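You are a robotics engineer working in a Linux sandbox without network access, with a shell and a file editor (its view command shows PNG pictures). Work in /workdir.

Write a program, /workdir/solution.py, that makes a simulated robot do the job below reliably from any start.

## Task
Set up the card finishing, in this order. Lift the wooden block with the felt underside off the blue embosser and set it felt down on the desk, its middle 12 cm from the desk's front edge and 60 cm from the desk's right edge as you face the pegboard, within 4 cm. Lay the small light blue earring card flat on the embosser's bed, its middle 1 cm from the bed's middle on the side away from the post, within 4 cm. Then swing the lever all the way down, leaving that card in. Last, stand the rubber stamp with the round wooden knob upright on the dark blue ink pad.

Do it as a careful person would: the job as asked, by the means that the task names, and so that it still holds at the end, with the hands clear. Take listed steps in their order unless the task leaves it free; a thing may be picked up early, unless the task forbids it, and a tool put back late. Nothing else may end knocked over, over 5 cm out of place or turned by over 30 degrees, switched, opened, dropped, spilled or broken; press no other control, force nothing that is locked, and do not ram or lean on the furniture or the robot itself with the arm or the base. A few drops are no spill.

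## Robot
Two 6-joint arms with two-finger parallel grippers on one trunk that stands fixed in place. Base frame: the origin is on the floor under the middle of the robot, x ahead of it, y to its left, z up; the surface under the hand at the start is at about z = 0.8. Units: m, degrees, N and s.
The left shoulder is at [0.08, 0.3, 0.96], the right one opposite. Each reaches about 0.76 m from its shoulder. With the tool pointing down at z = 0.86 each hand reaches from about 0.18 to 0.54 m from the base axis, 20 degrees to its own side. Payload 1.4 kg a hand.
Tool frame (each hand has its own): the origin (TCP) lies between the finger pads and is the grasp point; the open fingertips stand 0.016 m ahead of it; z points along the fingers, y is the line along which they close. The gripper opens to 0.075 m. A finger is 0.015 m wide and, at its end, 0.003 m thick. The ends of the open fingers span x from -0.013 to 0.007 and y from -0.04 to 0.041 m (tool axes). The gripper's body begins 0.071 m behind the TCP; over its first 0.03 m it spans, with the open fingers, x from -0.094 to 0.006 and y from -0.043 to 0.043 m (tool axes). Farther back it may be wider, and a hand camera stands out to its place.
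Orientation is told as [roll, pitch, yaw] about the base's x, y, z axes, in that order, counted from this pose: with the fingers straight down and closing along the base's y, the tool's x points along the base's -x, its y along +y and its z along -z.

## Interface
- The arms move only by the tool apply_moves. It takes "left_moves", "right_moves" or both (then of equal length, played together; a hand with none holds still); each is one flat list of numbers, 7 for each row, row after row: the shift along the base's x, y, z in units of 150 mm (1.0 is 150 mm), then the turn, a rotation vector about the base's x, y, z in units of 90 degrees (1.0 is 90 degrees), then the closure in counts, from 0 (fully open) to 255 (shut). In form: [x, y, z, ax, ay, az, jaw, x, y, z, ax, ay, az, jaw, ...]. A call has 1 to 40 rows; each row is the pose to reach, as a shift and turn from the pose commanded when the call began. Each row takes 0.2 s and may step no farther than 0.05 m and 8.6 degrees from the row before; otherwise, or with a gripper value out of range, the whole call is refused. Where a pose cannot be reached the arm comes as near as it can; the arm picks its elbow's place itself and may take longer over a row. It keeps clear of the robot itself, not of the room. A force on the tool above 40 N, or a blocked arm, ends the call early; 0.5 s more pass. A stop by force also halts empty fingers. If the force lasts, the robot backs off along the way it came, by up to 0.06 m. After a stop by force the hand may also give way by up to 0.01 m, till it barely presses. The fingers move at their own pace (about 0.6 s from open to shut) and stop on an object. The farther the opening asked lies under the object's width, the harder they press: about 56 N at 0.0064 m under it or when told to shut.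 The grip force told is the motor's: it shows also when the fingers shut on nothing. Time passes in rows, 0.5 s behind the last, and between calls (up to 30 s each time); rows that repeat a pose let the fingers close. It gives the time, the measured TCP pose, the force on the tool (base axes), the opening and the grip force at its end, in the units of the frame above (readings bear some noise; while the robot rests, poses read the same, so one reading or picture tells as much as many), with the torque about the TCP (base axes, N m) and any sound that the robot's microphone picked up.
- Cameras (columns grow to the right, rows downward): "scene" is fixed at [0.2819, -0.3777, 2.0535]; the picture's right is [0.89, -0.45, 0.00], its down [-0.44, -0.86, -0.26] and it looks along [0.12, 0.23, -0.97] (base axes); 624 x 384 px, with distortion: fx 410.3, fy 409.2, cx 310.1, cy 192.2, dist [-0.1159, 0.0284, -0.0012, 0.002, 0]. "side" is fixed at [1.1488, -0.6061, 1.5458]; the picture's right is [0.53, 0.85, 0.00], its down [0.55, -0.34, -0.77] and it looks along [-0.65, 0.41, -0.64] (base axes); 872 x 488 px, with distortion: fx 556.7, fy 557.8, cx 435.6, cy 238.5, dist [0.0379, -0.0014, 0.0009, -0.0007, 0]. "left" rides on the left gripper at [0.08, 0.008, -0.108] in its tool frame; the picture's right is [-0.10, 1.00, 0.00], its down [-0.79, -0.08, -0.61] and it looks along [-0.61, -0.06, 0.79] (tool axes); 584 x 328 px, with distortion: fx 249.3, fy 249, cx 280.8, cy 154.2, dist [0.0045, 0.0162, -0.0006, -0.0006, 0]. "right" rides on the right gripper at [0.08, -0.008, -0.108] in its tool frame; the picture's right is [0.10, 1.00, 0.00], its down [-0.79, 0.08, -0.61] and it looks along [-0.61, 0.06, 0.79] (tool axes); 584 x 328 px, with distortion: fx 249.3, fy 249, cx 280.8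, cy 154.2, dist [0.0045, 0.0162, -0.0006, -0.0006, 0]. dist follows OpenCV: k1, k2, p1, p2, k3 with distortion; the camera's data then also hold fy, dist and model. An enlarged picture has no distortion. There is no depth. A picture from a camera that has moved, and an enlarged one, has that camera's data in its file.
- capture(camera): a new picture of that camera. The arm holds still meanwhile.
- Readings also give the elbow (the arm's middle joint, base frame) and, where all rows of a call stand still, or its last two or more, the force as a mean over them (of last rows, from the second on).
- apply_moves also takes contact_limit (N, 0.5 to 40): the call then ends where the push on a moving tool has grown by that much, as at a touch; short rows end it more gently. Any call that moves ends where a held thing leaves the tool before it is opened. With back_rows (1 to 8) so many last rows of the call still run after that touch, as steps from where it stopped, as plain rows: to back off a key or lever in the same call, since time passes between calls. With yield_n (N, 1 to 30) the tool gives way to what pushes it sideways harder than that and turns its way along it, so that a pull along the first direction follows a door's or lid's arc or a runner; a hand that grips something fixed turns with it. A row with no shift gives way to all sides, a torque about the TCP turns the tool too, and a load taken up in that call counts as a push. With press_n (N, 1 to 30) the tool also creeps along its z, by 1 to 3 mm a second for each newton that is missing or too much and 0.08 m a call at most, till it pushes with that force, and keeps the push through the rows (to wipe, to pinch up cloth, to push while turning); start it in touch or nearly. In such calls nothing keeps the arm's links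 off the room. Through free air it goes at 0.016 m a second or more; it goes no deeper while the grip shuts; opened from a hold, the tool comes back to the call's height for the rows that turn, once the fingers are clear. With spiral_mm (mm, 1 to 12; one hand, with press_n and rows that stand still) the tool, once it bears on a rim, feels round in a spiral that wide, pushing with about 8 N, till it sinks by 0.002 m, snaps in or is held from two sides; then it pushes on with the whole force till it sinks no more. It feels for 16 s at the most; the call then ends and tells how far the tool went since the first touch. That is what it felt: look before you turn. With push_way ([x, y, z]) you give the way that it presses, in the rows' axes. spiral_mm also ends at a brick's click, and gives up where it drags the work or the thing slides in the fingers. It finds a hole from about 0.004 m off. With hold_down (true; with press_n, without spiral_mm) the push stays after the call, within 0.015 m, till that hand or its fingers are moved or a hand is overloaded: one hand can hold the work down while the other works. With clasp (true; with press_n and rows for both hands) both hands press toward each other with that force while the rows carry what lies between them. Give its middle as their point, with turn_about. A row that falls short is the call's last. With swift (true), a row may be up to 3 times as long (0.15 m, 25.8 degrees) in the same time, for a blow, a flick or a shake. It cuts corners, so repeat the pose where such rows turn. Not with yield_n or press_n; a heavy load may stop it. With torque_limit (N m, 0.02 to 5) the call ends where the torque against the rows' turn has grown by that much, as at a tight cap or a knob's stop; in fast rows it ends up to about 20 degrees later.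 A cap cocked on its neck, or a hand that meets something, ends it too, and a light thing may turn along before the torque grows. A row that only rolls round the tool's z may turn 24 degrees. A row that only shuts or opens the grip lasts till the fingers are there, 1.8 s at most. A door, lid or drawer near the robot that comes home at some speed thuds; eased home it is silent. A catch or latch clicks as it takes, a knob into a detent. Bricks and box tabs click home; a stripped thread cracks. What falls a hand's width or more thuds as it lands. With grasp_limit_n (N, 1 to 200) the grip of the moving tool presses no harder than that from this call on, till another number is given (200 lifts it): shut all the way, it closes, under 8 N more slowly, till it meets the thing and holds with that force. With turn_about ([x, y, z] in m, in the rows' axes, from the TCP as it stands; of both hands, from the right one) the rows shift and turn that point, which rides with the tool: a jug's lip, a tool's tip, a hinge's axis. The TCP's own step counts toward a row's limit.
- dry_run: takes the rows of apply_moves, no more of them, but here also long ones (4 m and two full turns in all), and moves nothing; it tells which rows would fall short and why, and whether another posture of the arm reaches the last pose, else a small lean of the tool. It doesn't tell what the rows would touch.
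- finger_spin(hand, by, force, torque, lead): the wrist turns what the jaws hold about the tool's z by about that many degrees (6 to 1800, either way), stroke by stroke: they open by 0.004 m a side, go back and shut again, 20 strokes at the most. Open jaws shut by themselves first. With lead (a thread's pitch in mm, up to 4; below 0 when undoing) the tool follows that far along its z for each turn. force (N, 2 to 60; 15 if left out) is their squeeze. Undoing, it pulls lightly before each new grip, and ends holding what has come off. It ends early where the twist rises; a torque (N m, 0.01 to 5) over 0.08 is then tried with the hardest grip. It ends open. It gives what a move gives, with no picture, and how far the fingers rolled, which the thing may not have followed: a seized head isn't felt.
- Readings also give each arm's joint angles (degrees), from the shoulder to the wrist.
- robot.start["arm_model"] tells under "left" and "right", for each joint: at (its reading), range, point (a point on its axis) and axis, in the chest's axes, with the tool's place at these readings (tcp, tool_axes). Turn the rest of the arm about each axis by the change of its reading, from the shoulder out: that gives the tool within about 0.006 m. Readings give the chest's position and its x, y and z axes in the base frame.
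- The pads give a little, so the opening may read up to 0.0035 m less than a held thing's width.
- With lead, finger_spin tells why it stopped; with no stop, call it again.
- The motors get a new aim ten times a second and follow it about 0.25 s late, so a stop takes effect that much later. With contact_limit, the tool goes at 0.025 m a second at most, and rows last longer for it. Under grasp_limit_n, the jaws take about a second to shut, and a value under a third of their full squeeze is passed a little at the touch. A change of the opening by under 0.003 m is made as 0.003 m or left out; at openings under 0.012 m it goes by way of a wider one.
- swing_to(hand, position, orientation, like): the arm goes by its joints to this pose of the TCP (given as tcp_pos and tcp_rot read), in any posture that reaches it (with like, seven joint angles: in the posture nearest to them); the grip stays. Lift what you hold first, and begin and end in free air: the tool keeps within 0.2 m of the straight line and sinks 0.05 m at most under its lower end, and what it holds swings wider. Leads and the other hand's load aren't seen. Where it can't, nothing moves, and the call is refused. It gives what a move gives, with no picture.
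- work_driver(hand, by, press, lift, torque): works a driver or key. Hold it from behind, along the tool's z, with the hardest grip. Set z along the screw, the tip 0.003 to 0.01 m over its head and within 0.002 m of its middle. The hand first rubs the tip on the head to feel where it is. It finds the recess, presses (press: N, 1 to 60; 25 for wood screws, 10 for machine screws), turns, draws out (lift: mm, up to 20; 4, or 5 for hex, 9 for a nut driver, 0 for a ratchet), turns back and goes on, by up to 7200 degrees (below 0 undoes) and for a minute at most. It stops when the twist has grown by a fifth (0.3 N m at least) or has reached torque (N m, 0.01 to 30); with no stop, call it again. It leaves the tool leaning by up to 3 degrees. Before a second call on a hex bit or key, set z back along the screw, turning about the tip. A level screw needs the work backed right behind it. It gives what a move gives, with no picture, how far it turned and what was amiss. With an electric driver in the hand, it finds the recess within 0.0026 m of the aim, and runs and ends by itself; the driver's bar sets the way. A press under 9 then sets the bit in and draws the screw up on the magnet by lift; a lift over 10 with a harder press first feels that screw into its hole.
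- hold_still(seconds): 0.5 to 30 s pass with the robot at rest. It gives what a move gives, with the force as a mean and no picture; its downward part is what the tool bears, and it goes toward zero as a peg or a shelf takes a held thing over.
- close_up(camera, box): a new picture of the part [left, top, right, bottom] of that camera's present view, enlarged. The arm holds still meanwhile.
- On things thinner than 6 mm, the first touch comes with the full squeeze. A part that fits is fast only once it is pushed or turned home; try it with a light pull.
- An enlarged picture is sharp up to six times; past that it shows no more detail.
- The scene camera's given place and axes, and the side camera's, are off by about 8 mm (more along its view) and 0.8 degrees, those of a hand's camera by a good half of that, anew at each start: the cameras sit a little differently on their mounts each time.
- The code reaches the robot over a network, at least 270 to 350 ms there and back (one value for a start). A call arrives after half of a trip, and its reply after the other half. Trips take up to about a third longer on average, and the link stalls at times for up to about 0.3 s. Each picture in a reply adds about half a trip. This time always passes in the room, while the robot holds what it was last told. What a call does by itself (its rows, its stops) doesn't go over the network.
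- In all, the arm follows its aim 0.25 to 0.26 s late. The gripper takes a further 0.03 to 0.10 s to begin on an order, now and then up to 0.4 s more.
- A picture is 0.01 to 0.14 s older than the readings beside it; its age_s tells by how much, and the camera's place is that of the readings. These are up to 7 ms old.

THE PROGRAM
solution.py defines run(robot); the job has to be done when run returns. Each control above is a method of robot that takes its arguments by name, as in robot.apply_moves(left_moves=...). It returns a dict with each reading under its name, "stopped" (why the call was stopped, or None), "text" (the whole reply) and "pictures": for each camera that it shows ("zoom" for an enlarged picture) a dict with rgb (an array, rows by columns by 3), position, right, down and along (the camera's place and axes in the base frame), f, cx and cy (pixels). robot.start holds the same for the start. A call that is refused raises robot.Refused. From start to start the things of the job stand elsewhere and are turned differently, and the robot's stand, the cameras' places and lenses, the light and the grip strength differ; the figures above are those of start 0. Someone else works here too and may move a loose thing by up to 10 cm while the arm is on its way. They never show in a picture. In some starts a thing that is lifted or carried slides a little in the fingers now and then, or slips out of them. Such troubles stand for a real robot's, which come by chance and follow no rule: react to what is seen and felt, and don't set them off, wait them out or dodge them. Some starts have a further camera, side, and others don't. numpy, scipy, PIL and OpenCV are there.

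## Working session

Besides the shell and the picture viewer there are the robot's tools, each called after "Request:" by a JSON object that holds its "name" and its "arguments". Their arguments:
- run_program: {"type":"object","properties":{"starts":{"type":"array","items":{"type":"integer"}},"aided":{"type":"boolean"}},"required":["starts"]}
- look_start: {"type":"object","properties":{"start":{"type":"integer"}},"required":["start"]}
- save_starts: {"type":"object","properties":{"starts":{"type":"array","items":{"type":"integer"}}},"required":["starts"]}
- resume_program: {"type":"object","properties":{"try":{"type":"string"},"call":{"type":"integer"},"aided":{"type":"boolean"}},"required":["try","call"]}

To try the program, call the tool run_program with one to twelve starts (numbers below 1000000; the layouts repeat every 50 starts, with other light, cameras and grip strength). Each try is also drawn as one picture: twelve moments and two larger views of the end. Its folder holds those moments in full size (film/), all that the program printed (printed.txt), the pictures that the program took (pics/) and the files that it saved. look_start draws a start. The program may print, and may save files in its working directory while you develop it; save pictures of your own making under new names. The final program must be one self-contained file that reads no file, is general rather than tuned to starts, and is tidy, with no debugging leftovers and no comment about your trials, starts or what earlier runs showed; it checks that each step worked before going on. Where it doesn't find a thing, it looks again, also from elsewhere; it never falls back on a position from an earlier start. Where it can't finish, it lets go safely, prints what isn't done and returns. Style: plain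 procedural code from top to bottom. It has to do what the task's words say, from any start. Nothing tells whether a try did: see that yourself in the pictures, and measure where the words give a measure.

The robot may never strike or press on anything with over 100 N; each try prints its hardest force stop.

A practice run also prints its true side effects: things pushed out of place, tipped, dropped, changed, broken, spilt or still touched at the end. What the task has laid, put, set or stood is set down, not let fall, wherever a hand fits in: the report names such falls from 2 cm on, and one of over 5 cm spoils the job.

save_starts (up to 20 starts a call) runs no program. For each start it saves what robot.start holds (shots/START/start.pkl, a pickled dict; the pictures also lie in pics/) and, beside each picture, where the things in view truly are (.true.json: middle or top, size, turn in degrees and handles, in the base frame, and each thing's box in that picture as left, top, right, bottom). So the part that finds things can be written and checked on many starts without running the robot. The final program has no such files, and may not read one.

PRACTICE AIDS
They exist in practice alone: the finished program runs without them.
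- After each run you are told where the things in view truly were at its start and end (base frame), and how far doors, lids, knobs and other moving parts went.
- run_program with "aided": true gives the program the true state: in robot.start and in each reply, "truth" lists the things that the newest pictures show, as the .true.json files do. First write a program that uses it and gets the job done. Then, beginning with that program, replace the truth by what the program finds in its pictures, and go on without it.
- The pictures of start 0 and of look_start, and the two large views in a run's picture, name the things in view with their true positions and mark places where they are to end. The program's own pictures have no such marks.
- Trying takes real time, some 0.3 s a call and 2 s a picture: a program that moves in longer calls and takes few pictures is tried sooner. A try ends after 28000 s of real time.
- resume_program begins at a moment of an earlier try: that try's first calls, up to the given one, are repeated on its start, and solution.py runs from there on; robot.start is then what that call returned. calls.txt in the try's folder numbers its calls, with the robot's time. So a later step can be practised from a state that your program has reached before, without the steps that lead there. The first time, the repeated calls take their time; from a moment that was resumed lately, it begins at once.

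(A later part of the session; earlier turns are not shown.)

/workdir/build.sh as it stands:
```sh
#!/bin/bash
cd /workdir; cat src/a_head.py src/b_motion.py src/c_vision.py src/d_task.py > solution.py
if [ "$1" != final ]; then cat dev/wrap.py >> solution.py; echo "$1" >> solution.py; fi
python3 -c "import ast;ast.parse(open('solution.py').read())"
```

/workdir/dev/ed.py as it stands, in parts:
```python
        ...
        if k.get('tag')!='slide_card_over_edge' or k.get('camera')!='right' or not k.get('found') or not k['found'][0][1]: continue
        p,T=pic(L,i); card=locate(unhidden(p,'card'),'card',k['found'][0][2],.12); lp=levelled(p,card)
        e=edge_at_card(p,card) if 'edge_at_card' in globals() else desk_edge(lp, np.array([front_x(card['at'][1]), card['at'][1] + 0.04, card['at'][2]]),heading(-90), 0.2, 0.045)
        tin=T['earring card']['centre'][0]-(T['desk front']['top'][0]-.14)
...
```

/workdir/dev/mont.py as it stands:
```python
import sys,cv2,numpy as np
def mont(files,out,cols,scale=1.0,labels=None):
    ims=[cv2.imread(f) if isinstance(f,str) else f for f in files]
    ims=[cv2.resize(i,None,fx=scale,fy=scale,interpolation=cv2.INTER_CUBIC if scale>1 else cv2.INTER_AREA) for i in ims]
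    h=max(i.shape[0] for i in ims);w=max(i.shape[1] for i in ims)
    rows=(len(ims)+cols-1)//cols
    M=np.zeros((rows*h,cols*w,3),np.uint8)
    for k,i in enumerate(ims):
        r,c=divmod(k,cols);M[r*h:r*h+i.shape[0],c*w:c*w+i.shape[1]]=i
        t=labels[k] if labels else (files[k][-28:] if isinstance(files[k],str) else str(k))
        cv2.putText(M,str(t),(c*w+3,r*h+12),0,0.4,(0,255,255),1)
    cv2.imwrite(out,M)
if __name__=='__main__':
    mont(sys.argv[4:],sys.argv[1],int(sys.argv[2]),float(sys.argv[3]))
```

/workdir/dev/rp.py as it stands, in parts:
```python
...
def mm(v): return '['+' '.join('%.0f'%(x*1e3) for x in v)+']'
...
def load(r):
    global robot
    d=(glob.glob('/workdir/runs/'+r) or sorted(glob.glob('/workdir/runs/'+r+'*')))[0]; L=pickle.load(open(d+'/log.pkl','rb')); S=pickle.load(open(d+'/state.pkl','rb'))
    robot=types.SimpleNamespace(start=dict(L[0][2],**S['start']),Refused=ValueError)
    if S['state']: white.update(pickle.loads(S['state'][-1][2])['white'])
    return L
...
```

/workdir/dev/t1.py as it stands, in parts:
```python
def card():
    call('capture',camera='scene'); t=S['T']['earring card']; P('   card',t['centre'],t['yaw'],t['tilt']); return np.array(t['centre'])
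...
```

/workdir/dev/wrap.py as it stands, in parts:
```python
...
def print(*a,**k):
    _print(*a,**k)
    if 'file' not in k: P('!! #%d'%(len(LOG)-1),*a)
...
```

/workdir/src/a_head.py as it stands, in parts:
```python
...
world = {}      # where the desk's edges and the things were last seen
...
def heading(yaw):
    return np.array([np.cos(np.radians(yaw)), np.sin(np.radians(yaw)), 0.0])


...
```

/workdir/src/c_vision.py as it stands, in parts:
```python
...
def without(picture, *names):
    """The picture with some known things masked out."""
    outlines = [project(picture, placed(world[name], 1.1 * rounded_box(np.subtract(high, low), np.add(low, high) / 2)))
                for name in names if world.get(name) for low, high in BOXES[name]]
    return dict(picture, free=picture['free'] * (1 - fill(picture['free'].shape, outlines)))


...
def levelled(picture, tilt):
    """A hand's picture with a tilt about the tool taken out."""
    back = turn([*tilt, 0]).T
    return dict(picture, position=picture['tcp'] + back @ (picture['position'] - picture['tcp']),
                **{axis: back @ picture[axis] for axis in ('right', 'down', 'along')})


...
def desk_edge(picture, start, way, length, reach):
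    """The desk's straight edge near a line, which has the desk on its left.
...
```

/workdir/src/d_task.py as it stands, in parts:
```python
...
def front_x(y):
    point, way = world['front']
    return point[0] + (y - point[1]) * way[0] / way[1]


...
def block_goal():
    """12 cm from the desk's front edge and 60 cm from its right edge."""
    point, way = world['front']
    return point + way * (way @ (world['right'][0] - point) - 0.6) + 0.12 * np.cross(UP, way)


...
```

```bash
cd /workdir; cat dev/s1.py; python3 - <<'E'
p='/workdir/dev/ed.py'; s=open(p).read()
s=s.replace("lp=levelled(p,card)","lp=levelled(p,card['tilt'])")
s=s.replace("e=edge_at_card(p,card) if 'edge_at_card' in globals() else desk_edge(lp, np.array([front_x(card['at'][1]), card['at'][1] + 0.04, card['at'][2]]),heading(-90), 0.2, 0.045)","world['card']=card; e=desk_edge(without(lp,'card'), np.array([front_x(card['at'][1]), card['at'][1] + 0.09, card['at'][2]]),heading(-90), 0.22, 0.04)")
open(p,'w').write(s)
E
python3 dev/ed.py '033*' '035*' '037*'
```

```text
# scene-camera layout on saved starts
import sys,json; exec(open('/workdir/dev/rp.py').read())
def shot(n):
    st=pickle.load(open(f'/workdir/shots/{n}/start.pkl','rb'))
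    T={t['name']:t for f in glob.glob(f'/workdir/shots/{n}/pics/*.true.json') for t in (lambda j: j if isinstance(j,list) else j.get('things',j))(json.load(open(f)))}
    return st,T
_su=set_up
def set_up(g):
    _su(g); world['shift']=np.zeros(3); p=read_colours(g.start['pictures']['scene'],'scene')
    world['front']=desk_edge(p, np.array([0.3, 0.6, DESK_Z]), heading(-90), 1.3, 0.2); world['right']=None
if __name__=='__main__':
  for n in range(40):
    st,T=shot(n)
    set_up(types.SimpleNamespace(start=st,Refused=ValueError))
    world['scene']=read_colours(st['pictures']['scene'],'scene'); read_layout()
    e=world['embosser']; off=(e['at']-true_pose(T,'embosser')[0]) if e else np.zeros(3)
    print(n,'side' in st['pictures'],*['%s:%s'%(k[:3],'--' if not world[k] else '%.0f/%.2f'%(1e3*np.linalg.norm((world[k]['at']-true_pose(T,k)[0]-off*(k!='embosser'))[:2]),world[k]['agree'])) if NAMES[k] in T else k[:3]+':?' for k in ('embosser','block','pad','stamp','card')],'right',world['right'] is not None)
033_start3 139 true 2 seen nan None front 266 card z 799 [-0.6  0.9]
033_start6 106 true 10 seen 13.5 [ 0.069 -0.998  0.   ] front 283 card z 801 [-0.1  0.1]
033_start7 119 true 14 seen nan None front 283 card z 801 [0.1 2.1]
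033_start7 132 true 5 seen nan None front 283 card z 802 [-0.2  1.5]
60 [ 0.8  1.9  1.   0.8  0.4  1.6  1.5  0.4  0.1  0.1  nan -0.2 -0.1  0.4  0.1  3.5  0.7  nan  nan  0.8  0.2  1.3  0.   0.2  0.1 -0.2 -0.1 -0.3 -0.1 -0.2 -0.3 -0.5  0.8  0.4  0.2 -0.1  0.4 -0.   0.1
 -0.   0.5 -0.1  0.5  0.  -0.6  0.2 -0.4 -0.1 -0.6  0.2  1.1 -0.1  0.2 -0.4  0.2  0.4 -0.  -0.5  0.2 -0.3]
```

View /workdir/dev/m1.png

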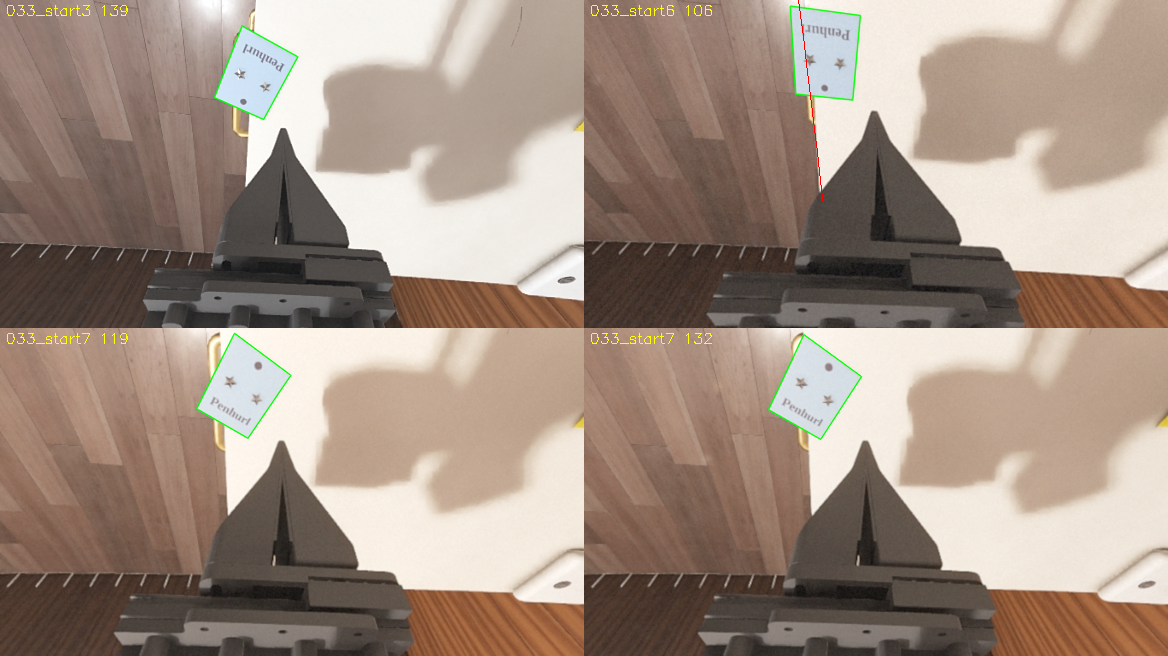

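```bash
cd /workdir; python3 dev/s1.py | awk '{printf "%s; ", $0} NR%2==0{print ""}' | sed 's/True//g;s/False//g;s/right//g' | cut -c1-170; ./build.sh
```

```text
0  emb:2/0.84 blo:2/0.98 pad:1/0.92 sta:2/0.89 car:1/1.00  ; 1  emb:13/0.83 blo:2/0.91 pad:3/1.00 sta:3/1.00 car:2/0.98  ; 
2  emb:18/0.87 blo:2/1.00 pad:3/1.00 sta:4/0.95 car:1/1.00  ; 3  emb:29/0.85 blo:3/0.92 pad:3/1.00 sta:9/0.69 car:1/0.94  ; 
4  emb:17/0.71 blo:1/0.98 pad:3/0.92 sta:2/0.93 car:2/1.00  ; 5  emb:1/0.73 blo:2/1.00 pad:1/1.00 sta:3/0.97 car:4/0.83  ; 
6  emb:17/0.74 blo:3/0.69 pad:4/1.00 sta:5/1.00 car:3/1.00  ; 7  emb:7/0.84 blo:1/0.98 pad:4/1.00 sta:15/0.76 car:2/0.97  ; 
8  emb:20/0.76 blo:1/1.00 pad:3/1.00 sta:4/1.00 car:4/0.94  ; 9  emb:28/0.80 blo:1/1.00 pad:2/1.00 sta:4/1.00 car:2/0.98  ; 
10  emb:19/0.78 blo:3/0.98 pad:3/1.00 sta:7/1.00 car:9/0.77  ; 11  emb:15/0.83 blo:6/0.88 pad:2/1.00 sta:13/0.56 car:5/1.00  ; 
12  emb:7/0.88 blo:2/1.00 pad:3/0.75 sta:2/0.85 car:3/1.00  ; 13  emb:19/0.82 blo:1/1.00 pad:4/1.00 sta:2/0.96 car:3/0.92  ; 
14  emb:19/0.80 blo:1/1.00 pad:2/1.00 sta:2/0.96 car:3/0.94  ; 15  emb:8/0.67 blo:1/1.00 pad:2/1.00 sta:2/1.00 car:4/0.88  ; 
16  emb:2/0.84 blo:1/0.86 pad:7/0.91 sta:10/0.82 car:3/0.86  ; 17  emb:14/0.84 blo:2/0.92 pad:2/1.00 sta:14/0.72 car:3/0.98  ; 
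18  emb:12/0.80 blo:3/0.98 pad:2/1.00 sta:2/0.85 car:2/1.00  ; 19  emb:24/0.77 blo:1/0.78 pad:8/0.98 sta:6/1.00 car:6/0.84  ; 
20  emb:? blo:3/0.98 pad:1/1.00 sta:2/0.93 car:2/0.98  ; 21  emb:2/0.73 blo:1/1.00 pad:3/1.00 sta:-- car:3/0.83  ; 
22  emb:? blo:2/1.00 pad:3/1.00 sta:3/0.86 car:1/1.00  ; 23  emb:9/0.80 blo:1/1.00 pad:2/1.00 sta:2/0.94 car:2/0.98  ; 
24  emb:4/0.74 blo:1/1.00 pad:4/1.00 sta:3/0.93 car:1/1.00  ; 25  emb:14/0.69 blo:3/0.98 pad:2/1.00 sta:2/0.94 car:1/0.98  ; 
26  emb:8/0.74 blo:2/1.00 pad:5/1.00 sta:5/1.00 car:2/0.92  ; 27  emb:8/0.67 blo:2/1.00 pad:4/1.00 sta:4/1.00 car:1/0.92  ; 
28  emb:18/0.78 blo:1/0.98 pad:3/1.00 sta:0/0.97 car:1/0.92  ; 29  emb:11/0.76 blo:2/0.86 pad:4/1.00 sta:1/0.83 car:2/1.00  ; 
30  emb:10/0.74 blo:0/1.00 pad:1/1.00 sta:3/0.98 car:3/1.00  ; 31  emb:7/0.84 blo:1/0.98 pad:2/1.00 sta:5/1.00 car:1/0.94  ; 
32  emb:7/0.76 blo:3/0.98 pad:5/0.83 sta:5/1.00 car:2/0.95  ; 33  emb:33/0.76 blo:2/0.98 pad:3/0.73 sta:5/1.00 car:2/0.94  ; 
34  emb:16/0.86 blo:1/0.97 pad:3/0.94 sta:2/0.81 car:2/0.95  ; 35  emb:2/0.80 blo:3/1.00 pad:3/0.86 sta:1/1.00 car:3/1.00  ; 
36  emb:? blo:1/0.98 pad:3/1.00 sta:3/0.94 car:1/1.00  ; 37  emb:18/0.76 blo:1/1.00 pad:2/1.00 sta:2/0.94 car:1/1.00  ; 
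38  emb:22/0.81 blo:3/1.00 pad:3/1.00 sta:1/0.86 car:4/1.00  ; 39  emb:3/0.84 blo:4/0.72 pad:2/0.64 sta:12/0.66 car:4/1.00  ; 
```

Request:
{"name": "run_program", "arguments": {"starts": [10,13,14,15,17,18,19,22,23,24], "aided": true}}

```text
start 10: the program ran to its end; ended at 449 s after 196 calls; force stops 0; side effects: none; picture: runs/038_start10/film.png
truly, at the start (base frame, m): felt wiping block middle [0.445, -0.095, 0.829], turned -90.0 degrees; desk front top [0.38, -0.1, 0.8], turned -90.0 degrees; earring card middle [0.281, -0.259, 0.8], turned 102.0 degrees; embosser bed top [0.46, -0.05, 0.812], turned -90.0 degrees; embosser lever middle [0.484, -0.05, 0.88], turned to -0.0 degrees (shut 0.0, open 45.0); rubber stamp middle [0.365, 0.24, 0.839], turned 24.0 degrees; ink pad middle [0.328, 0.098, 0.807], turned 178.0 degrees; blue jar lid middle [0.565, 0.265, 0.867], turned -90.0 degrees; white jar lid middle [0.565, 0.34, 0.867], turned -90.0 degrees; blue bead jar middle [0.565, 0.265, 0.835], turned -90.0 degrees; white bead jar middle [0.565, 0.34, 0.835], turned -90.0 degrees; red jar lid middle [0.565, 0.19, 0.867], turned -90.0 degrees; red bead jar middle [0.565, 0.19, 0.835], turned -90.0 degrees; bangle middle [0.57, 0.43, 0.803], turned -90.0 degrees; card embosser middle [0.465, -0.05, 0.821], turned -90.0 degrees; wide shallow drawer middle [0.443, -0.089, 0.698], slid to 0.0 (shut 0.0, open 0.36)
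truly, at the end (base frame, m): felt wiping block middle [0.35, -0.316, 0.817], turned -120.0 degrees; desk front top [0.38, -0.1, 0.8], turned -90.0 degrees; earring card middle [0.443, -0.048, 0.812], turned 130.0 degrees; embosser bed top [0.46, -0.05, 0.812], turned -90.0 degrees; embosser lever middle [0.484, -0.05, 0.88], turned to -0.0 degrees (shut 0.0, open 45.0); rubber stamp middle [0.329, 0.091, 0.854], turned -4.0 degrees; ink pad middle [0.328, 0.098, 0.807], turned 178.0 degrees
truly, parts that move: embosser lever turns from 0 (shut) to 45 (open) degrees: -0 at the start, -0 to 43.8 on the way, -0 at the end; wide shallow drawer slides from 0 (shut) to 360 (open) mm: 0 at the start, 0 to 0 on the way, 0 at the end; tare key slides from 0 (shut) to 2 (open) mm: -0 at the start, -0 to -0 on the way, -0 at the end; right top drawer slides from 0 (shut) to 360 (open) mm: 0 at the start, 0 to 0 on the way, 0 at the end; right middle drawer slides from 0 (shut) to 360 (open) mm: 0 at the start, 0 to 0 on the way, 0 at the end; counter plus key slides from 0 (shut) to 2 (open) mm: -0 at the start, -0 to -0 on the way, -0 at the end; counter zero key slides from 0 (shut) to 2 (open) mm: -0 at the start, -0 to -0 on the way, -0 at the end; mirror light key slides from 0 (shut) to 2 (open) mm: -0 at the start, -0 to -0 on the way, -0 at the end
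lay_card: no sight of the card
All done.

start 13: the program ran to its end; ended at 469 s after 198 calls; force stops 0; side effects: none; picture: runs/038_start13/film.png
truly, at the start (base frame, m): felt wiping block middle [0.495, 0.005, 0.829], turned -90.0 degrees; desk front top [0.43, 0.0, 0.8], turned -90.0 degrees; earring card middle [0.333, -0.113, 0.8], turned 119.0 degrees; embosser bed top [0.51, 0.05, 0.812], turned -90.0 degrees; embosser lever middle [0.534, 0.05, 0.88], turned to -0.0 degrees (shut 0.0, open 45.0); rubber stamp middle [0.548, 0.206, 0.839], turned 65.0 degrees; ink pad middle [0.34, 0.149, 0.807], turned -144.0 degrees; red jar lid middle [0.615, 0.29, 0.867], turned -90.0 degrees; red bead jar middle [0.615, 0.29, 0.835], turned -90.0 degrees; blue jar lid middle [0.615, 0.365, 0.867], turned -90.0 degrees; blue bead jar middle [0.615, 0.365, 0.835], turned -90.0 degrees; white jar lid middle [0.615, 0.44, 0.867], turned -90.0 degrees; white bead jar middle [0.615, 0.44, 0.835], turned -90.0 degrees; index card middle [0.615, -0.47, 0.801], turned -90.0 degrees; card embosser middle [0.515, 0.05, 0.821], turned -90.0 degrees; bangle middle [0.62, 0.53, 0.803], turned -90.0 degrees
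truly, at the end (base frame, m): felt wiping block middle [0.413, -0.175, 0.817], turned -91.0 degrees; desk front top [0.43, 0.0, 0.8], turned -90.0 degrees; earring card middle [0.499, 0.054, 0.812], turned 141.0 degrees; embosser bed top [0.51, 0.05, 0.812], turned -90.0 degrees; embosser lever middle [0.534, 0.05, 0.88], turned to -0.0 degrees (shut 0.0, open 45.0); rubber stamp middle [0.343, 0.149, 0.854], turned 35.0 degrees; ink pad middle [0.34, 0.149, 0.807], turned -144.0 degrees
truly, parts that move: embosser lever turns from 0 (shut) to 45 (open) degrees: -0 at the start, -0 to 43.7 on the way, -0 at the end; right top drawer slides from 0 (shut) to 360 (open) mm: 0 at the start, 0 to 0 on the way, 0 at the end; wide shallow drawer slides from 0 (shut) to 360 (open) mm: 0 at the start, 0 to 0 on the way, 0 at the end; counter plus key slides from 0 (shut) to 2 (open) mm: -0 at the start, -0 to -0 on the way, -0 at the end; right middle drawer slides from 0 (shut) to 360 (open) mm: 0 at the start, 0 to 0 on the way, 0 at the end; mirror light key slides from 0 (shut) to 2 (open) mm: -0 at the start, -0 to -0 on the way, -0 at the end; mirror head turns from 0 (shut) to 35 (open) degrees: 0 at the start, 0 to 0 on the way, 0 at the end; tare key slides from 0 (shut) to 2 (open) mm: -0 at the start, -0 to -0 on the way, -0 at the end
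get_card_ready: no sight of the card
All done.

start 14: the program ran to its end; ended at 433 s after 187 calls; force stops 0; side effects: none; picture: runs/038_start14/film.png
truly, at the start (base frame, m): felt wiping block middle [0.495, -0.095, 0.829], turned -90.0 degrees; desk front top [0.43, -0.1, 0.8], turned -90.0 degrees; earring card middle [0.52, -0.266, 0.8], turned 78.0 degrees; embosser bed top [0.51, -0.05, 0.812], turned -90.0 degrees; embosser lever middle [0.534, -0.05, 0.88], turned to -0.0 degrees (shut 0.0, open 45.0); rubber stamp middle [0.493, 0.17, 0.839], turned -169.0 degrees; ink pad middle [0.361, 0.14, 0.807], turned 16.0 degrees; blue jar lid middle [0.615, 0.265, 0.867], turned -90.0 degrees; white jar lid middle [0.615, 0.34, 0.867], turned -90.0 degrees; blue bead jar middle [0.615, 0.265, 0.835], turned -90.0 degrees; white bead jar middle [0.615, 0.34, 0.835], turned -90.0 degrees; red jar lid middle [0.615, 0.19, 0.867], turned -90.0 degrees; red bead jar middle [0.615, 0.19, 0.835], turned -90.0 degrees; bangle middle [0.62, 0.43, 0.803], turned -90.0 degrees; card embosser middle [0.515, -0.05, 0.821], turned -90.0 degrees; wide shallow drawer middle [0.493, -0.089, 0.698], slid to 0.0 (shut 0.0, open 0.36)
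truly, at the end (base frame, m): felt wiping block middle [0.416, -0.29, 0.817], turned -91.0 degrees; desk front top [0.43, -0.1, 0.8], turned -90.0 degrees; earring card middle [0.499, -0.054, 0.812], turned 107.0 degrees; embosser bed top [0.505, -0.05, 0.812], turned -90.0 degrees; embosser lever middle [0.529, -0.05, 0.88], turned to -0.0 degrees (shut 0.0, open 45.0); rubber stamp middle [0.363, 0.14, 0.854], turned -162.0 degrees; ink pad middle [0.361, 0.14, 0.807], turned 16.0 degrees
truly, parts that move: embosser lever turns from 0 (shut) to 45 (open) degrees: -0 at the start, -0 to 43.5 on the way, -0 at the end; wide shallow drawer slides from 0 (shut) to 360 (open) mm: 0 at the start, 0 to 0 on the way, 0 at the end; right top drawer slides from 0 (shut) to 360 (open) mm: 0 at the start, 0 to 0 on the way, 0 at the end; tare key slides from 0 (shut) to 2 (open) mm: -0 at the start, -0 to -0 on the way, -0 at the end; counter plus key slides from 0 (shut) to 2 (open) mm: -0 at the start, -0 to -0 on the way, -0 at the end; counter zero key slides from 0 (shut) to 2 (open) mm: -0 at the start, -0 to -0 on the way, -0 at the end; right middle drawer slides from 0 (shut) to 360 (open) mm: 0 at the start, 0 to 0 on the way, 0 at the end; mirror light key slides from 0 (shut) to 2 (open) mm: -0 at the start, -0 to -0 on the way, -0 at the end
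All done.

start 15: the program ran to its end; ended at 470 s after 197 calls; force stops 0; side effects: none; picture: runs/038_start15/film.png
truly, at the start (base frame, m): felt wiping block middle [0.495, -0.095, 0.829], turned -90.0 degrees; desk front top [0.43, -0.1, 0.8], turned -90.0 degrees; earring card middle [0.484, -0.238, 0.8], turned -155.0 degrees; embosser bed top [0.51, -0.05, 0.812], turned -90.0 degrees; embosser lever middle [0.534, -0.05, 0.88], turned to -0.0 degrees (shut 0.0, open 45.0); rubber stamp middle [0.451, 0.089, 0.839], turned 153.0 degrees; ink pad middle [0.348, 0.231, 0.807], turned 164.0 degrees; blue jar lid middle [0.615, 0.265, 0.867], turned -90.0 degrees; white jar lid middle [0.615, 0.34, 0.867], turned -90.0 degrees; blue bead jar middle [0.615, 0.265, 0.835], turned -90.0 degrees; white bead jar middle [0.615, 0.34, 0.835], turned -90.0 degrees; red jar lid middle [0.615, 0.19, 0.867], turned -90.0 degrees; red bead jar middle [0.615, 0.19, 0.835], turned -90.0 degrees; bangle middle [0.62, 0.43, 0.803], turned -90.0 degrees; card embosser middle [0.515, -0.05, 0.821], turned -90.0 degrees; wide shallow drawer middle [0.493, -0.089, 0.698], slid to 0.0 (shut 0.0, open 0.36)
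truly, at the end (base frame, m): felt wiping block middle [0.416, -0.289, 0.817], turned -89.0 degrees; desk front top [0.43, -0.1, 0.8], turned -90.0 degrees; earring card middle [0.504, -0.045, 0.812], turned -135.0 degrees; embosser bed top [0.51, -0.05, 0.812], turned -90.0 degrees; embosser lever middle [0.534, -0.05, 0.88], turned to -0.0 degrees (shut 0.0, open 45.0); rubber stamp middle [0.351, 0.231, 0.854], turned 166.0 degrees; ink pad middle [0.348, 0.231, 0.807], turned 164.0 degrees
truly, parts that move: embosser lever turns from 0 (shut) to 45 (open) degrees: -0 at the start, -0 to 43.3 on the way, -0 at the end; wide shallow drawer slides from 0 (shut) to 360 (open) mm: 0 at the start, 0 to 0 on the way, 0 at the end; right top drawer slides from 0 (shut) to 360 (open) mm: 0 at the start, 0 to 0 on the way, 0 at the end; tare key slides from 0 (shut) to 2 (open) mm: -0 at the start, -0 to -0 on the way, -0 at the end; counter plus key slides from 0 (shut) to 2 (open) mm: -0 at the start, -0 to -0 on the way, -0 at the end; right middle drawer slides from 0 (shut) to 360 (open) mm: 0 at the start, 0 to 0 on the way, 0 at the end; counter zero key slides from 0 (shut) to 2 (open) mm: -0 at the start, -0 to -0 on the way, -0 at the end; spray bottle trigger turns from 0 (shut) to 20 (open) degrees: -0 at the start, -0 to -0 on the way, -0 at the end
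All done.

start 17: the program ran to its end; ended at 593 s after 258 calls; force stops 0; side effects: none; picture: runs/038_start17/film.png
truly, at the start (base frame, m): felt wiping block middle [0.495, -0.045, 0.829], turned -90.0 degrees; desk front top [0.43, -0.05, 0.8], turned -90.0 degrees; earring card middle [0.35, -0.07, 0.8], turned 178.0 degrees; embosser bed top [0.51, 0.0, 0.812], turned -90.0 degrees; embosser lever middle [0.534, 0.0, 0.88], turned to -0.0 degrees (shut 0.0, open 45.0); rubber stamp middle [0.44, 0.243, 0.839], turned 122.0 degrees; ink pad middle [0.382, 0.046, 0.807], turned 167.0 degrees; blue jar lid middle [0.615, 0.315, 0.867], turned -90.0 degrees; red jar lid middle [0.615, 0.24, 0.867], turned -90.0 degrees; blue bead jar middle [0.615, 0.315, 0.835], turned -90.0 degrees; red bead jar middle [0.615, 0.24, 0.835], turned -90.0 degrees; white jar lid middle [0.615, 0.39, 0.867], turned -90.0 degrees; white bead jar middle [0.615, 0.39, 0.835], turned -90.0 degrees; bangle middle [0.62, 0.48, 0.803], turned -90.0 degrees; index card middle [0.615, -0.52, 0.801], turned -90.0 degrees; card embosser middle [0.515, 0.0, 0.821], turned -90.0 degrees
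truly, at the end (base frame, m): felt wiping block middle [0.404, -0.238, 0.817], turned -93.0 degrees; desk front top [0.43, -0.05, 0.8], turned -90.0 degrees; earring card middle [0.505, -0.002, 0.812], turned -141.0 degrees; embosser bed top [0.51, 0.0, 0.812], turned -90.0 degrees; embosser lever middle [0.534, 0.0, 0.88], turned to -0.0 degrees (shut 0.0, open 45.0); rubber stamp middle [0.388, 0.044, 0.854], turned 164.0 degrees; ink pad middle [0.382, 0.046, 0.807], turned 167.0 degrees
truly, parts that move: embosser lever turns from 0 (shut) to 45 (open) degrees: -0 at the start, -0 to 43.4 on the way, -0 at the end; wide shallow drawer slides from 0 (shut) to 360 (open) mm: 0 at the start, 0 to 0 on the way, 0 at the end; right top drawer slides from 0 (shut) to 360 (open) mm: 0 at the start, 0 to 0 on the way, 0 at the end; tare key slides from 0 (shut) to 2 (open) mm: -0 at the start, -0 to -0 on the way, -0 at the end; right middle drawer slides from 0 (shut) to 360 (open) mm: 0 at the start, 0 to 0 on the way, 0 at the end; mirror light key slides from 0 (shut) to 2 (open) mm: -0 at the start, -0 to -0 on the way, -0 at the end; counter zero key slides from 0 (shut) to 2 (open) mm: -0 at the start, -0 to -0 on the way, -0 at the end; counter plus key slides from 0 (shut) to 2 (open) mm: -0 at the start, -0 to -0 on the way, -0 at the end
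lay_card: stopped in row 13 (right hand): the held thing left the tool; the commanded pose is now the measured one
All done.

start 18: the program ran to its end; ended at 440 s after 186 calls; force stops 0; side effects: none; picture: runs/038_start18/film.png
truly, at the start (base frame, m): felt wiping block middle [0.445, 0.005, 0.829], turned -90.0 degrees; desk front top [0.38, 0.0, 0.8], turned -90.0 degrees; earring card middle [0.321, -0.026, 0.8], turned 102.0 degrees; embosser bed top [0.46, 0.05, 0.812], turned -90.0 degrees; embosser lever middle [0.484, 0.05, 0.88], turned to -0.0 degrees (shut 0.0, open 45.0); rubber stamp middle [0.502, 0.22, 0.839], turned 97.0 degrees; ink pad middle [0.305, 0.145, 0.807], turned -65.0 degrees; red jar lid middle [0.565, 0.29, 0.867], turned -90.0 degrees; red bead jar middle [0.565, 0.29, 0.835], turned -90.0 degrees; blue jar lid middle [0.565, 0.365, 0.867], turned -90.0 degrees; blue bead jar middle [0.565, 0.365, 0.835], turned -90.0 degrees; white jar lid middle [0.565, 0.44, 0.867], turned -90.0 degrees; white bead jar middle [0.565, 0.44, 0.835], turned -90.0 degrees; index card middle [0.565, -0.47, 0.801], turned -90.0 degrees; card embosser middle [0.465, 0.05, 0.821], turned -90.0 degrees; resin pendant middle [0.68, 0.29, 0.803], turned 0.0 degrees
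truly, at the end (base frame, m): felt wiping block middle [0.358, -0.211, 0.817], turned -90.0 degrees; desk front top [0.38, 0.0, 0.8], turned -90.0 degrees; earring card middle [0.439, 0.05, 0.812], turned 136.0 degrees; embosser bed top [0.46, 0.05, 0.812], turned -90.0 degrees; embosser lever middle [0.484, 0.05, 0.88], turned to -0.0 degrees (shut 0.0, open 45.0); rubber stamp middle [0.312, 0.146, 0.854], turned 115.0 degrees; ink pad middle [0.305, 0.145, 0.807], turned -65.0 degrees; left top drawer middle [0.441, 0.596, 0.672], slid to 0.0 (shut 0.0, open 0.36)
truly, parts that move: embosser lever turns from 0 (shut) to 45 (open) degrees: -0 at the start, -0 to 43.9 on the way, -0 at the end; right top drawer slides from 0 (shut) to 360 (open) mm: 0 at the start, 0 to 0 on the way, 0 at the end; wide shallow drawer slides from 0 (shut) to 360 (open) mm: 0 at the start, 0 to 0 on the way, 0 at the end; counter plus key slides from 0 (shut) to 2 (open) mm: -0 at the start, -0 to -0 on the way, -0 at the end; left top drawer slides from 0 (shut) to 360 (open) mm: 0 at the start, 0 to 0 on the way, 0 at the end; right middle drawer slides from 0 (shut) to 360 (open) mm: 0 at the start, 0 to 0 on the way, 0 at the end; mirror light key slides from 0 (shut) to 2 (open) mm: -0 at the start, -0 to -0 on the way, -0 at the end; tare key slides from 0 (shut) to 2 (open) mm: -0 at the start, -0 to -0 on the way, -0 at the end
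All done.

start 19: the program ran to its end; ended at 434 s after 181 calls; force stops 0; side effects: none; picture: runs/038_start19/film.png
truly, at the start (base frame, m): felt wiping block middle [0.495, -0.095, 0.829], turned -90.0 degrees; desk front top [0.43, -0.1, 0.8], turned -90.0 degrees; earring card middle [0.32, -0.177, 0.8], turned -130.0 degrees; embosser bed top [0.51, -0.05, 0.812], turned -90.0 degrees; embosser lever middle [0.534, -0.05, 0.88], turned to -0.0 degrees (shut 0.0, open 45.0); rubber stamp middle [0.54, 0.07, 0.839], turned 83.0 degrees; ink pad middle [0.37, 0.162, 0.807], turned 47.0 degrees; blue jar lid middle [0.615, 0.265, 0.867], turned -90.0 degrees; white jar lid middle [0.615, 0.34, 0.867], turned -90.0 degrees; blue bead jar middle [0.615, 0.265, 0.835], turned -90.0 degrees; white bead jar middle [0.615, 0.34, 0.835], turned -90.0 degrees; red jar lid middle [0.615, 0.19, 0.867], turned -90.0 degrees; red bead jar middle [0.615, 0.19, 0.835], turned -90.0 degrees; bangle middle [0.62, 0.43, 0.803], turned -90.0 degrees; card embosser middle [0.515, -0.05, 0.821], turned -90.0 degrees; wide shallow drawer middle [0.493, -0.089, 0.698], slid to 0.0 (shut 0.0, open 0.36)
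truly, at the end (base frame, m): felt wiping block middle [0.408, -0.285, 0.817], turned -89.0 degrees; desk front top [0.43, -0.1, 0.8], turned -90.0 degrees; earring card middle [0.493, -0.05, 0.812], turned -107.0 degrees; embosser bed top [0.51, -0.05, 0.812], turned -90.0 degrees; embosser lever middle [0.534, -0.05, 0.88], turned to -0.0 degrees (shut 0.0, open 45.0); rubber stamp middle [0.372, 0.153, 0.854], turned 51.0 degrees; ink pad middle [0.37, 0.162, 0.807], turned 47.0 degrees
truly, parts that move: embosser lever turns from 0 (shut) to 45 (open) degrees: -0 at the start, -0 to 43.9 on the way, -0 at the end; wide shallow drawer slides from 0 (shut) to 360 (open) mm: 0 at the start, 0 to 0 on the way, 0 at the end; right top drawer slides from 0 (shut) to 360 (open) mm: 0 at the start, 0 to 0 on the way, 0 at the end; tare key slides from 0 (shut) to 2 (open) mm: -0 at the start, -0 to -0 on the way, -0 at the end; right middle drawer slides from 0 (shut) to 360 (open) mm: 0 at the start, 0 to 0 on the way, 0 at the end; counter plus key slides from 0 (shut) to 2 (open) mm: -0 at the start, -0 to -0 on the way, -0 at the end; counter zero key slides from 0 (shut) to 2 (open) mm: -0 at the start, -0 to -0 on the way, -0 at the end; mirror light key slides from 0 (shut) to 2 (open) mm: -0 at the start, -0 to -0 on the way, -0 at the end
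All done.

start 22: the program ran to its end; ended at 505 s after 211 calls; force stops 0; side effects: none; picture: runs/038_start22/film.png
truly, at the start (base frame, m): felt wiping block middle [0.445, -0.045, 0.829], turned -90.0 degrees; desk front top [0.38, -0.05, 0.8], turned -90.0 degrees; earring card middle [0.334, -0.114, 0.8], turned -98.0 degrees; embosser bed top [0.46, 0.0, 0.812], turned -90.0 degrees; embosser lever middle [0.484, 0.0, 0.88], turned to -0.0 degrees (shut 0.0, open 45.0); rubber stamp middle [0.487, 0.249, 0.839], turned -161.0 degrees; ink pad middle [0.328, 0.05, 0.807], turned -115.0 degrees; blue jar lid middle [0.565, 0.315, 0.867], turned -90.0 degrees; blue bead jar middle [0.565, 0.315, 0.835], turned -90.0 degrees; red jar lid middle [0.565, 0.24, 0.867], turned -90.0 degrees; red bead jar middle [0.565, 0.24, 0.835], turned -90.0 degrees; white jar lid middle [0.565, 0.39, 0.867], turned -90.0 degrees; white bead jar middle [0.565, 0.39, 0.835], turned -90.0 degrees; bangle middle [0.57, 0.48, 0.803], turned -90.0 degrees; index card middle [0.565, -0.52, 0.801], turned -90.0 degrees; resin pendant middle [0.68, 0.295, 0.803], turned 0.0 degrees
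truly, at the end (base frame, m): felt wiping block middle [0.359, -0.263, 0.817], turned -88.0 degrees; desk front top [0.38, -0.05, 0.8], turned -90.0 degrees; earring card middle [0.448, 0.0, 0.812], turned -53.0 degrees; embosser bed top [0.46, 0.0, 0.812], turned -90.0 degrees; embosser lever middle [0.484, 0.0, 0.88], turned to -0.0 degrees (shut 0.0, open 45.0); rubber stamp middle [0.327, 0.048, 0.854], turned -115.0 degrees; ink pad middle [0.328, 0.05, 0.807], turned -115.0 degrees
truly, parts that move: embosser lever turns from 0 (shut) to 45 (open) degrees: -0 at the start, -0 to 43.6 on the way, -0 at the end; wide shallow drawer slides from 0 (shut) to 360 (open) mm: 0 at the start, 0 to 0 on the way, 0 at the end; right top drawer slides from 0 (shut) to 360 (open) mm: 0 at the start, 0 to 0 on the way, 0 at the end; tare key slides from 0 (shut) to 2 (open) mm: -0 at the start, -0 to -0 on the way, -0 at the end; counter plus key slides from 0 (shut) to 2 (open) mm: -0 at the start, -0 to -0 on the way, -0 at the end; right middle drawer slides from 0 (shut) to 360 (open) mm: 0 at the start, 0 to 0 on the way, 0 at the end; counter zero key slides from 0 (shut) to 2 (open) mm: -0 at the start, -0 to -0 on the way, -0 at the end; mirror light key slides from 0 (shut) to 2 (open) mm: -0 at the start, -0 to -0 on the way, -0 at the end
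get_card_ready: no sight of the card
All done.

start 23: the program ran to its end; ended at 454 s after 199 calls; force stops 0; side effects: none; picture: runs/038_start23/film.png
truly, at the start (base frame, m): felt wiping block middle [0.495, -0.045, 0.829], turned -90.0 degrees; desk front top [0.43, -0.05, 0.8], turned -90.0 degrees; earring card middle [0.553, -0.139, 0.8], turned 14.0 degrees; embosser bed top [0.51, 0.0, 0.812], turned -90.0 degrees; embosser lever middle [0.534, 0.0, 0.88], turned to -0.0 degrees (shut 0.0, open 45.0); rubber stamp middle [0.536, 0.195, 0.839], turned 131.0 degrees; ink pad middle [0.374, 0.284, 0.807], turned -113.0 degrees; blue jar lid middle [0.615, 0.315, 0.867], turned -90.0 degrees; blue bead jar middle [0.615, 0.315, 0.835], turned -90.0 degrees; red jar lid middle [0.615, 0.24, 0.867], turned -90.0 degrees; red bead jar middle [0.615, 0.24, 0.835], turned -90.0 degrees; white jar lid middle [0.615, 0.39, 0.867], turned -90.0 degrees; white bead jar middle [0.615, 0.39, 0.835], turned -90.0 degrees; bangle middle [0.62, 0.48, 0.803], turned -90.0 degrees; index card middle [0.615, -0.52, 0.801], turned -90.0 degrees; card embosser middle [0.515, 0.0, 0.821], turned -90.0 degrees
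truly, at the end (base frame, m): felt wiping block middle [0.413, -0.245, 0.817], turned -91.0 degrees; desk front top [0.43, -0.05, 0.8], turned -90.0 degrees; earring card middle [0.509, 0.002, 0.812], turned 53.0 degrees; embosser bed top [0.511, 0.0, 0.812], turned -90.0 degrees; embosser lever middle [0.534, 0.0, 0.88], turned to -0.0 degrees (shut 0.0, open 45.0); rubber stamp middle [0.378, 0.284, 0.854], turned 69.0 degrees; ink pad middle [0.374, 0.284, 0.807], turned -113.0 degrees
truly, parts that move: embosser lever turns from 0 (shut) to 45 (open) degrees: -0 at the start, -0 to 43 on the way, -0 at the end; wide shallow drawer slides from 0 (shut) to 360 (open) mm: 0 at the start, 0 to 0 on the way, 0 at the end; right top drawer slides from 0 (shut) to 360 (open) mm: 0 at the start, 0 to 0 on the way, 0 at the end; tare key slides from 0 (shut) to 2 (open) mm: -0 at the start, -0 to -0 on the way, -0 at the end; counter plus key slides from 0 (shut) to 2 (open) mm: -0 at the start, -0 to -0 on the way, -0 at the end; right middle drawer slides from 0 (shut) to 360 (open) mm: 0 at the start, 0 to 0 on the way, 0 at the end; counter zero key slides from 0 (shut) to 2 (open) mm: -0 at the start, -0 to -0 on the way, -0 at the end; mirror light key slides from 0 (shut) to 2 (open) mm: -0 at the start, -0 to -0 on the way, -0 at the end
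All done.

start 24: the program ran to its end; ended at 453 s after 193 calls; force stops 0; side effects: none; picture: runs/038_start24/film.png
truly, at the start (base frame, m): felt wiping block middle [0.495, -0.045, 0.829], turned -90.0 degrees; desk front top [0.43, -0.05, 0.8], turned -90.0 degrees; earring card middle [0.395, -0.137, 0.8], turned 71.0 degrees; embosser bed top [0.51, 0.0, 0.812], turned -90.0 degrees; embosser lever middle [0.534, 0.0, 0.88], turned to -0.0 degrees (shut 0.0, open 45.0); rubber stamp middle [0.476, 0.208, 0.839], turned -111.0 degrees; ink pad middle [0.374, 0.114, 0.807], turned 127.0 degrees; blue jar lid middle [0.615, 0.315, 0.867], turned -90.0 degrees; blue bead jar middle [0.615, 0.315, 0.835], turned -90.0 degrees; red jar lid middle [0.615, 0.24, 0.867], turned -90.0 degrees; red bead jar middle [0.615, 0.24, 0.835], turned -90.0 degrees; white jar lid middle [0.615, 0.39, 0.867], turned -90.0 degrees; white bead jar middle [0.615, 0.39, 0.835], turned -90.0 degrees; bangle middle [0.62, 0.48, 0.803], turned -90.0 degrees; index card middle [0.615, -0.52, 0.801], turned -90.0 degrees; card embosser middle [0.515, 0.0, 0.821], turned -90.0 degrees
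truly, at the end (base frame, m): felt wiping block middle [0.42, -0.243, 0.817], turned -90.0 degrees; desk front top [0.43, -0.05, 0.8], turned -90.0 degrees; earring card middle [0.506, 0.003, 0.812], turned 113.0 degrees; embosser bed top [0.51, 0.0, 0.812], turned -90.0 degrees; embosser lever middle [0.534, 0.0, 0.88], turned to -0.0 degrees (shut 0.0, open 45.0); rubber stamp middle [0.37, 0.112, 0.854], turned -58.0 degrees; ink pad middle [0.374, 0.114, 0.807], turned 127.0 degrees
truly, parts that move: embosser lever turns from 0 (shut) to 45 (open) degrees: -0 at the start, -0 to 43.2 on the way, -0 at the end; wide shallow drawer slides from 0 (shut) to 360 (open) mm: 0 at the start, 0 to 0 on the way, 0 at the end; right top drawer slides from 0 (shut) to 360 (open) mm: 0 at the start, 0 to 0 on the way, 0 at the end; tare key slides from 0 (shut) to 2 (open) mm: -0 at the start, -0 to -0 on the way, -0 at the end; right middle drawer slides from 0 (shut) to 360 (open) mm: 0 at the start, 0 to 0 on the way, 0 at the end; counter plus key slides from 0 (shut) to 2 (open) mm: -0 at the start, -0 to -0 on the way, -0 at the end; mirror light key slides from 0 (shut) to 2 (open) mm: -0 at the start, -0 to -0 on the way, -0 at the end; counter zero key slides from 0 (shut) to 2 (open) mm: -0 at the start, -0 to -0 on the way, -0 at the end
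All done.
```

```bash
cd /workdir; python3 dev/acc.py 038; for s in 10 13 22 17; do echo "## $s"; grep -B7 -A1 '^!!.*:' runs/038_start$s/log.txt | grep -v "scene sees" | cut -c1-130; done
```

```text
038_start10   block [-10 -16] goal est [-8 -15]  seen off [-6 -2]   | card [-7 2]    emb [0 0]    lev 43.8 | stamp [-1 7]    dyaw -2 z 854 t 448
038_start13   block [3 25]    goal est [-1 26]   seen off [9 15]    | card [-1 4]    emb [0 0]    lev 43.7 | stamp [-2 2]    dyaw -1 z 854 t 467
038_start14   block [6 10]    goal est [3 4]     seen off [13 13]   | card [4 -4]    emb [-5 0]   lev 43.5 | stamp [2 -1]    dyaw 2 z 854 t 431
038_start15   block [6 11]    goal est [3 4]     seen off [12 18]   | card [4 5]     emb [0 0]    lev 43.3 | stamp [-3 -1]   dyaw 2 z 854 t 468
038_start17   block [-6 12]   goal est [-7 12]   seen off [6 5]     | card [5 -2]    emb [0 0]    lev 43.4 | stamp [-6 1]    dyaw -3 z 854 t 591
038_start18   block [-2 -11]  goal est [-5 -10]  seen off [2 -10]   | card [-11 0]   emb [0 0]    lev 43.9 | stamp [2 7]     dyaw 0 z 854 t 439
038_start19   block [-2 15]   goal est [3 19]    seen off [-4 3]    | card [-7 0]    emb [0 0]    lev 43.9 | stamp [-5 -8]   dyaw 4 z 854 t 432
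038_start22   block [-1 -13]  goal est [-2 -12]  seen off [7 -9]    | card [-2 0]    emb [0 0]    lev 43.6 | stamp [2 -0]    dyaw 0 z 854 t 503
038_start23   block [3 5]     goal est [2 -0]    seen off [10 8]    | card [8 2]     emb [1 0]    lev 43.0 | stamp [-2 4]    dyaw 2 z 854 t 452
038_start24   block [10 7]    goal est [7 1]     seen off [9 17]    | card [6 3]     emb [0 0]    lev 43.2 | stamp [1 4]     dyaw -5 z 854 t 452
## 10
== move_block #76 t=178
 #79 travel right [112 -595 1000] err [1 -1 -1] q [-80   7   0  92  71  90   0]
== slide_card_over_edge #80 t=186
 #81 grip 0.000 -> 0.0 42.4 
 #83 travel right [313 -569 880] err [-2 1 3] q [-51  31   0  88  61  90  38]
 #84 right sees card NONE
!! #84 lay_card: no sight of the card
== let_go #84 t=193
## 13
 #31 drag [331 -102 798] [5 -247 0] card[334 -323 800] y115 t0
 #32 travel right [339 -355 874] err [-1 1 2] q [-10  16   0 110  54  90  -9]
 #33 right sees card [334 -326 797] y25 tilt -1 -0 a1.00 v1.00 err [0 -3 -3] yaw -0
 #34 move [336 -320 821] err [-3 1 -2] 1 * 
 #41 drag [334 -320 797] [6 -274 0] card[333 -469 800] y112 t0
 #43 travel right [342 -601 873] err [1 1 2] q [-46  44   0  67  68  90  -2]
 #44 right sees card NONE
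!! #44 get_card_ready: no sight of the card
== let_go #44 t=109
## 22
 #21 grip 0.000 -> 0.0 35.5 
 #23 travel right [337 -125 876] err [1 -2 3] q [28 24  0 99 57 90 28]
 #24 right sees card [333 -125 797] y-10 tilt -1 3 a0.98 v1.00 err [-1 -11 -3] yaw -2
 #26 move [335 -119 821] err [-1 -1 0] 1 * 
 #33 drag [333 -119 797] [-25 -248 0] card[419 -154 800] y-97 t0
 #34 travel right [310 -373 873] err [1 1 -1] q [-14  12   0 116  52  90 -14]
 #35 right sees card NONE
!! #35 get_card_ready: no sight of the card
== let_go #35 t=87
## 17
 #118 move [280 -586 800] err [-0 1 1] 0 * 
 #119 grip 0.000 -> 0.0005 8.4 card[299 -587 805] y178 t12
 #120 move [285 -586 818] err [-1 2 -0] 1  card[304 -586 818] y178 t13
 #121 move [340 -586 835] err [1 -1 1] 0  card[364 -590 831] y177 t22
== put_card_on_bed #121 t=272
 #122 move [420 -560 865] err [0 0 0] 0  card[442 -567 846] y169 t43
#123 STOPPED stopped in row 13 (right hand): the held thing left the tool; the commanded pose is now the measured one
!! #123 lay_card: stopped in row 13 (right hand): the held thing left the tool; the commanded pose is now the measured one
== let_go #123 t=278
```

```bash
cd /workdir; cat > dev/q5.py <<'E'
exec(open('/workdir/dev/rp.py').read())
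rows=[]; seen=set()
for d in sorted(sum([glob.glob('/workdir/runs/%s*'%a) for a in ('031','033','037','038')],[]))[::-1]:
    s=d.split('start')[-1]
    if s in seen: continue
    seen.add(s); L=load(d.split('/')[-1]); T={}
    for n,k,o in L[:16]: T.update({t['name']:t for t in o.get('truth') or []})
    top=T['desk front']['top']; e=np.array([top[0]+.085,top[1]+.05])
    W=[k['world'] for n,k,o in L if 'world' in k][-1]; world.clear(); world.update(W)
    he=[r for n,k,o in L[:16] for nm,r,_ in k.get('found',[]) if nm=='embosser' and k.get('camera')=='right'][0]
    sh=W['shift']; eh=he['at'][:2]-e; es=eh-sh[:2]; er=W['right'][0][1]-sh[1]-(top[1]-.8)
    eg=block_goal()[:2]-[top[0]-.02,top[1]-.2]
    rows.append(np.r_[eh,es,er,eg]*1e3); print(s.ljust(3),'hand',mm(eh).ljust(9),'scene',mm(es).ljust(9),'right %4.0f'%(er*1e3),'scale %4.0f'%((er-es[1])*1e3),'goal',mm(eg).ljust(9),'way %.1f'%np.degrees(W['front'][1][0]),'rx %.2f'%W['right'][0][0], 'side' in L[0][2]['pictures'])
R=np.array(rows); print(R.mean(0),R.std(0),(R[:,4]-R[:,3]).mean(),(R[:,4]-R[:,3]).std())
E
python3 dev/q5.py
```

```text
24  hand [2 6]     scene [3 -3]    right   -8 scale   -5 goal [7 1]     way -0.6 rx 0.48 True
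23  hand [2 3]     scene [-5 8]    right    5 scale   -3 goal [2 -0]    way 0.4 rx 0.49 True
22  hand [1 -11]   scene [2 -12]   right  -14 scale   -2 goal [-2 -12]  way -0.7 rx 0.42 True
19  hand [0 2]     scene [11 24]   right   41 scale   17 goal [3 19]    way -0.5 rx 0.48 True
18  hand [0 -7]    scene [-2 12]   right    9 scale   -4 goal [-5 -10]  way -0.4 rx 0.43 True
17  hand [1 3]     scene [-8 13]   right   22 scale    9 goal [-7 12]   way -0.5 rx 0.47 True
15  hand [-0 5]    scene [-8 4]    right    3 scale   -1 goal [3 4]     way 0.5 rx 0.49 True
14  hand [2 0]     scene [-12 15]  right   19 scale    4 goal [3 4]     way 0.1 rx 0.49 True
13  hand [-2 7]    scene [-7 18]   right   37 scale   19 goal [-1 26]   way 0.1 rx 0.48 True
10  hand [-4 5]    scene [19 -4]   right  -25 scale  -20 goal [-8 -15]  way 0.2 rx 0.43 True
8   hand [-4 7]    scene [6 20]    right   18 scale   -2 goal [-7 5]    way -0.0 rx 0.53 True
35  hand [-10 8]   scene [-3 -0]   right   -5 scale   -5 goal [-1 3]    way -0.6 rx 0.51 True
32  hand [1 4]     scene [5 -5]    right  -11 scale   -6 goal [1 -2]    way -0.0 rx 0.53 True
29  hand [-1 1]    scene [-0 12]   right   24 scale   12 goal [-0 14]   way 0.2 rx 0.54 True
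26  hand [-2 4]    scene [7 -4]    right   -4 scale   -1 goal [-5 4]    way -0.3 rx 0.53 True
25  hand [2 8]     scene [9 12]    right   12 scale   -1 goal [12 7]    way -0.1 rx 0.53 True
1   hand [-3 15]   scene [-13 3]   right    1 scale   -1 goal [-6 13]   way 0.1 rx 0.48 True
0   hand [4 -8]    scene [2 1]     right   20 scale   18 goal [3 11]    way 0.1 rx 0.54 True
9   hand [-3 -3]   scene [8 -25]   right  -40 scale  -16 goal [-1 -19]  way 0.2 rx 0.49 True
7   hand [1 1]     scene [-6 3]    right    3 scale    0 goal [-3 2]    way -0.7 rx 0.47 True
6   hand [-4 9]    scene [10 -14]  right  -22 scale   -8 goal [-4 2]    way -0.4 rx 0.52 True
4   hand [0 1]     scene [5 17]    right   27 scale   10 goal [-2 12]   way -0.3 rx 0.48 True
3   hand [1 2]     scene [-3 -28]  right  -36 scale   -8 goal [-21 -5]  way -0.6 rx 0.46 True
16  hand [-4 3]    scene [2 0]     right   10 scale   10 goal [-4 14]   way -1.0 rx 0.42 True
11  hand [1 -2]    scene [-9 -11]  right  -28 scale  -16 goal [-2 -18]  way -0.1 rx 0.57 True
5   hand [4 -3]    scene [1 2]     right    5 scale    3 goal [5 -1]    way 0.1 rx 0.49 True
39  hand [-2 10]   scene [2 3]     right   -4 scale   -6 goal [-3 4]    way -0.3 rx 0.43 True
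21  hand [2 2]     scene [1 -1]    right   -5 scale   -4 goal [-2 -2]   way -0.0 rx 0.48 True
2   hand [0 -2]    scene [-16 8]   right    9 scale    1 goal [-3 -1]   way -0.4 rx 0.48 True
[-0.526  2.417 -0.022  2.344  2.133 -1.731  2.441] [ 2.978  5.473  7.856 12.359 19.904  5.646 10.426] -0.21103882308170707 9.545736330632034
```

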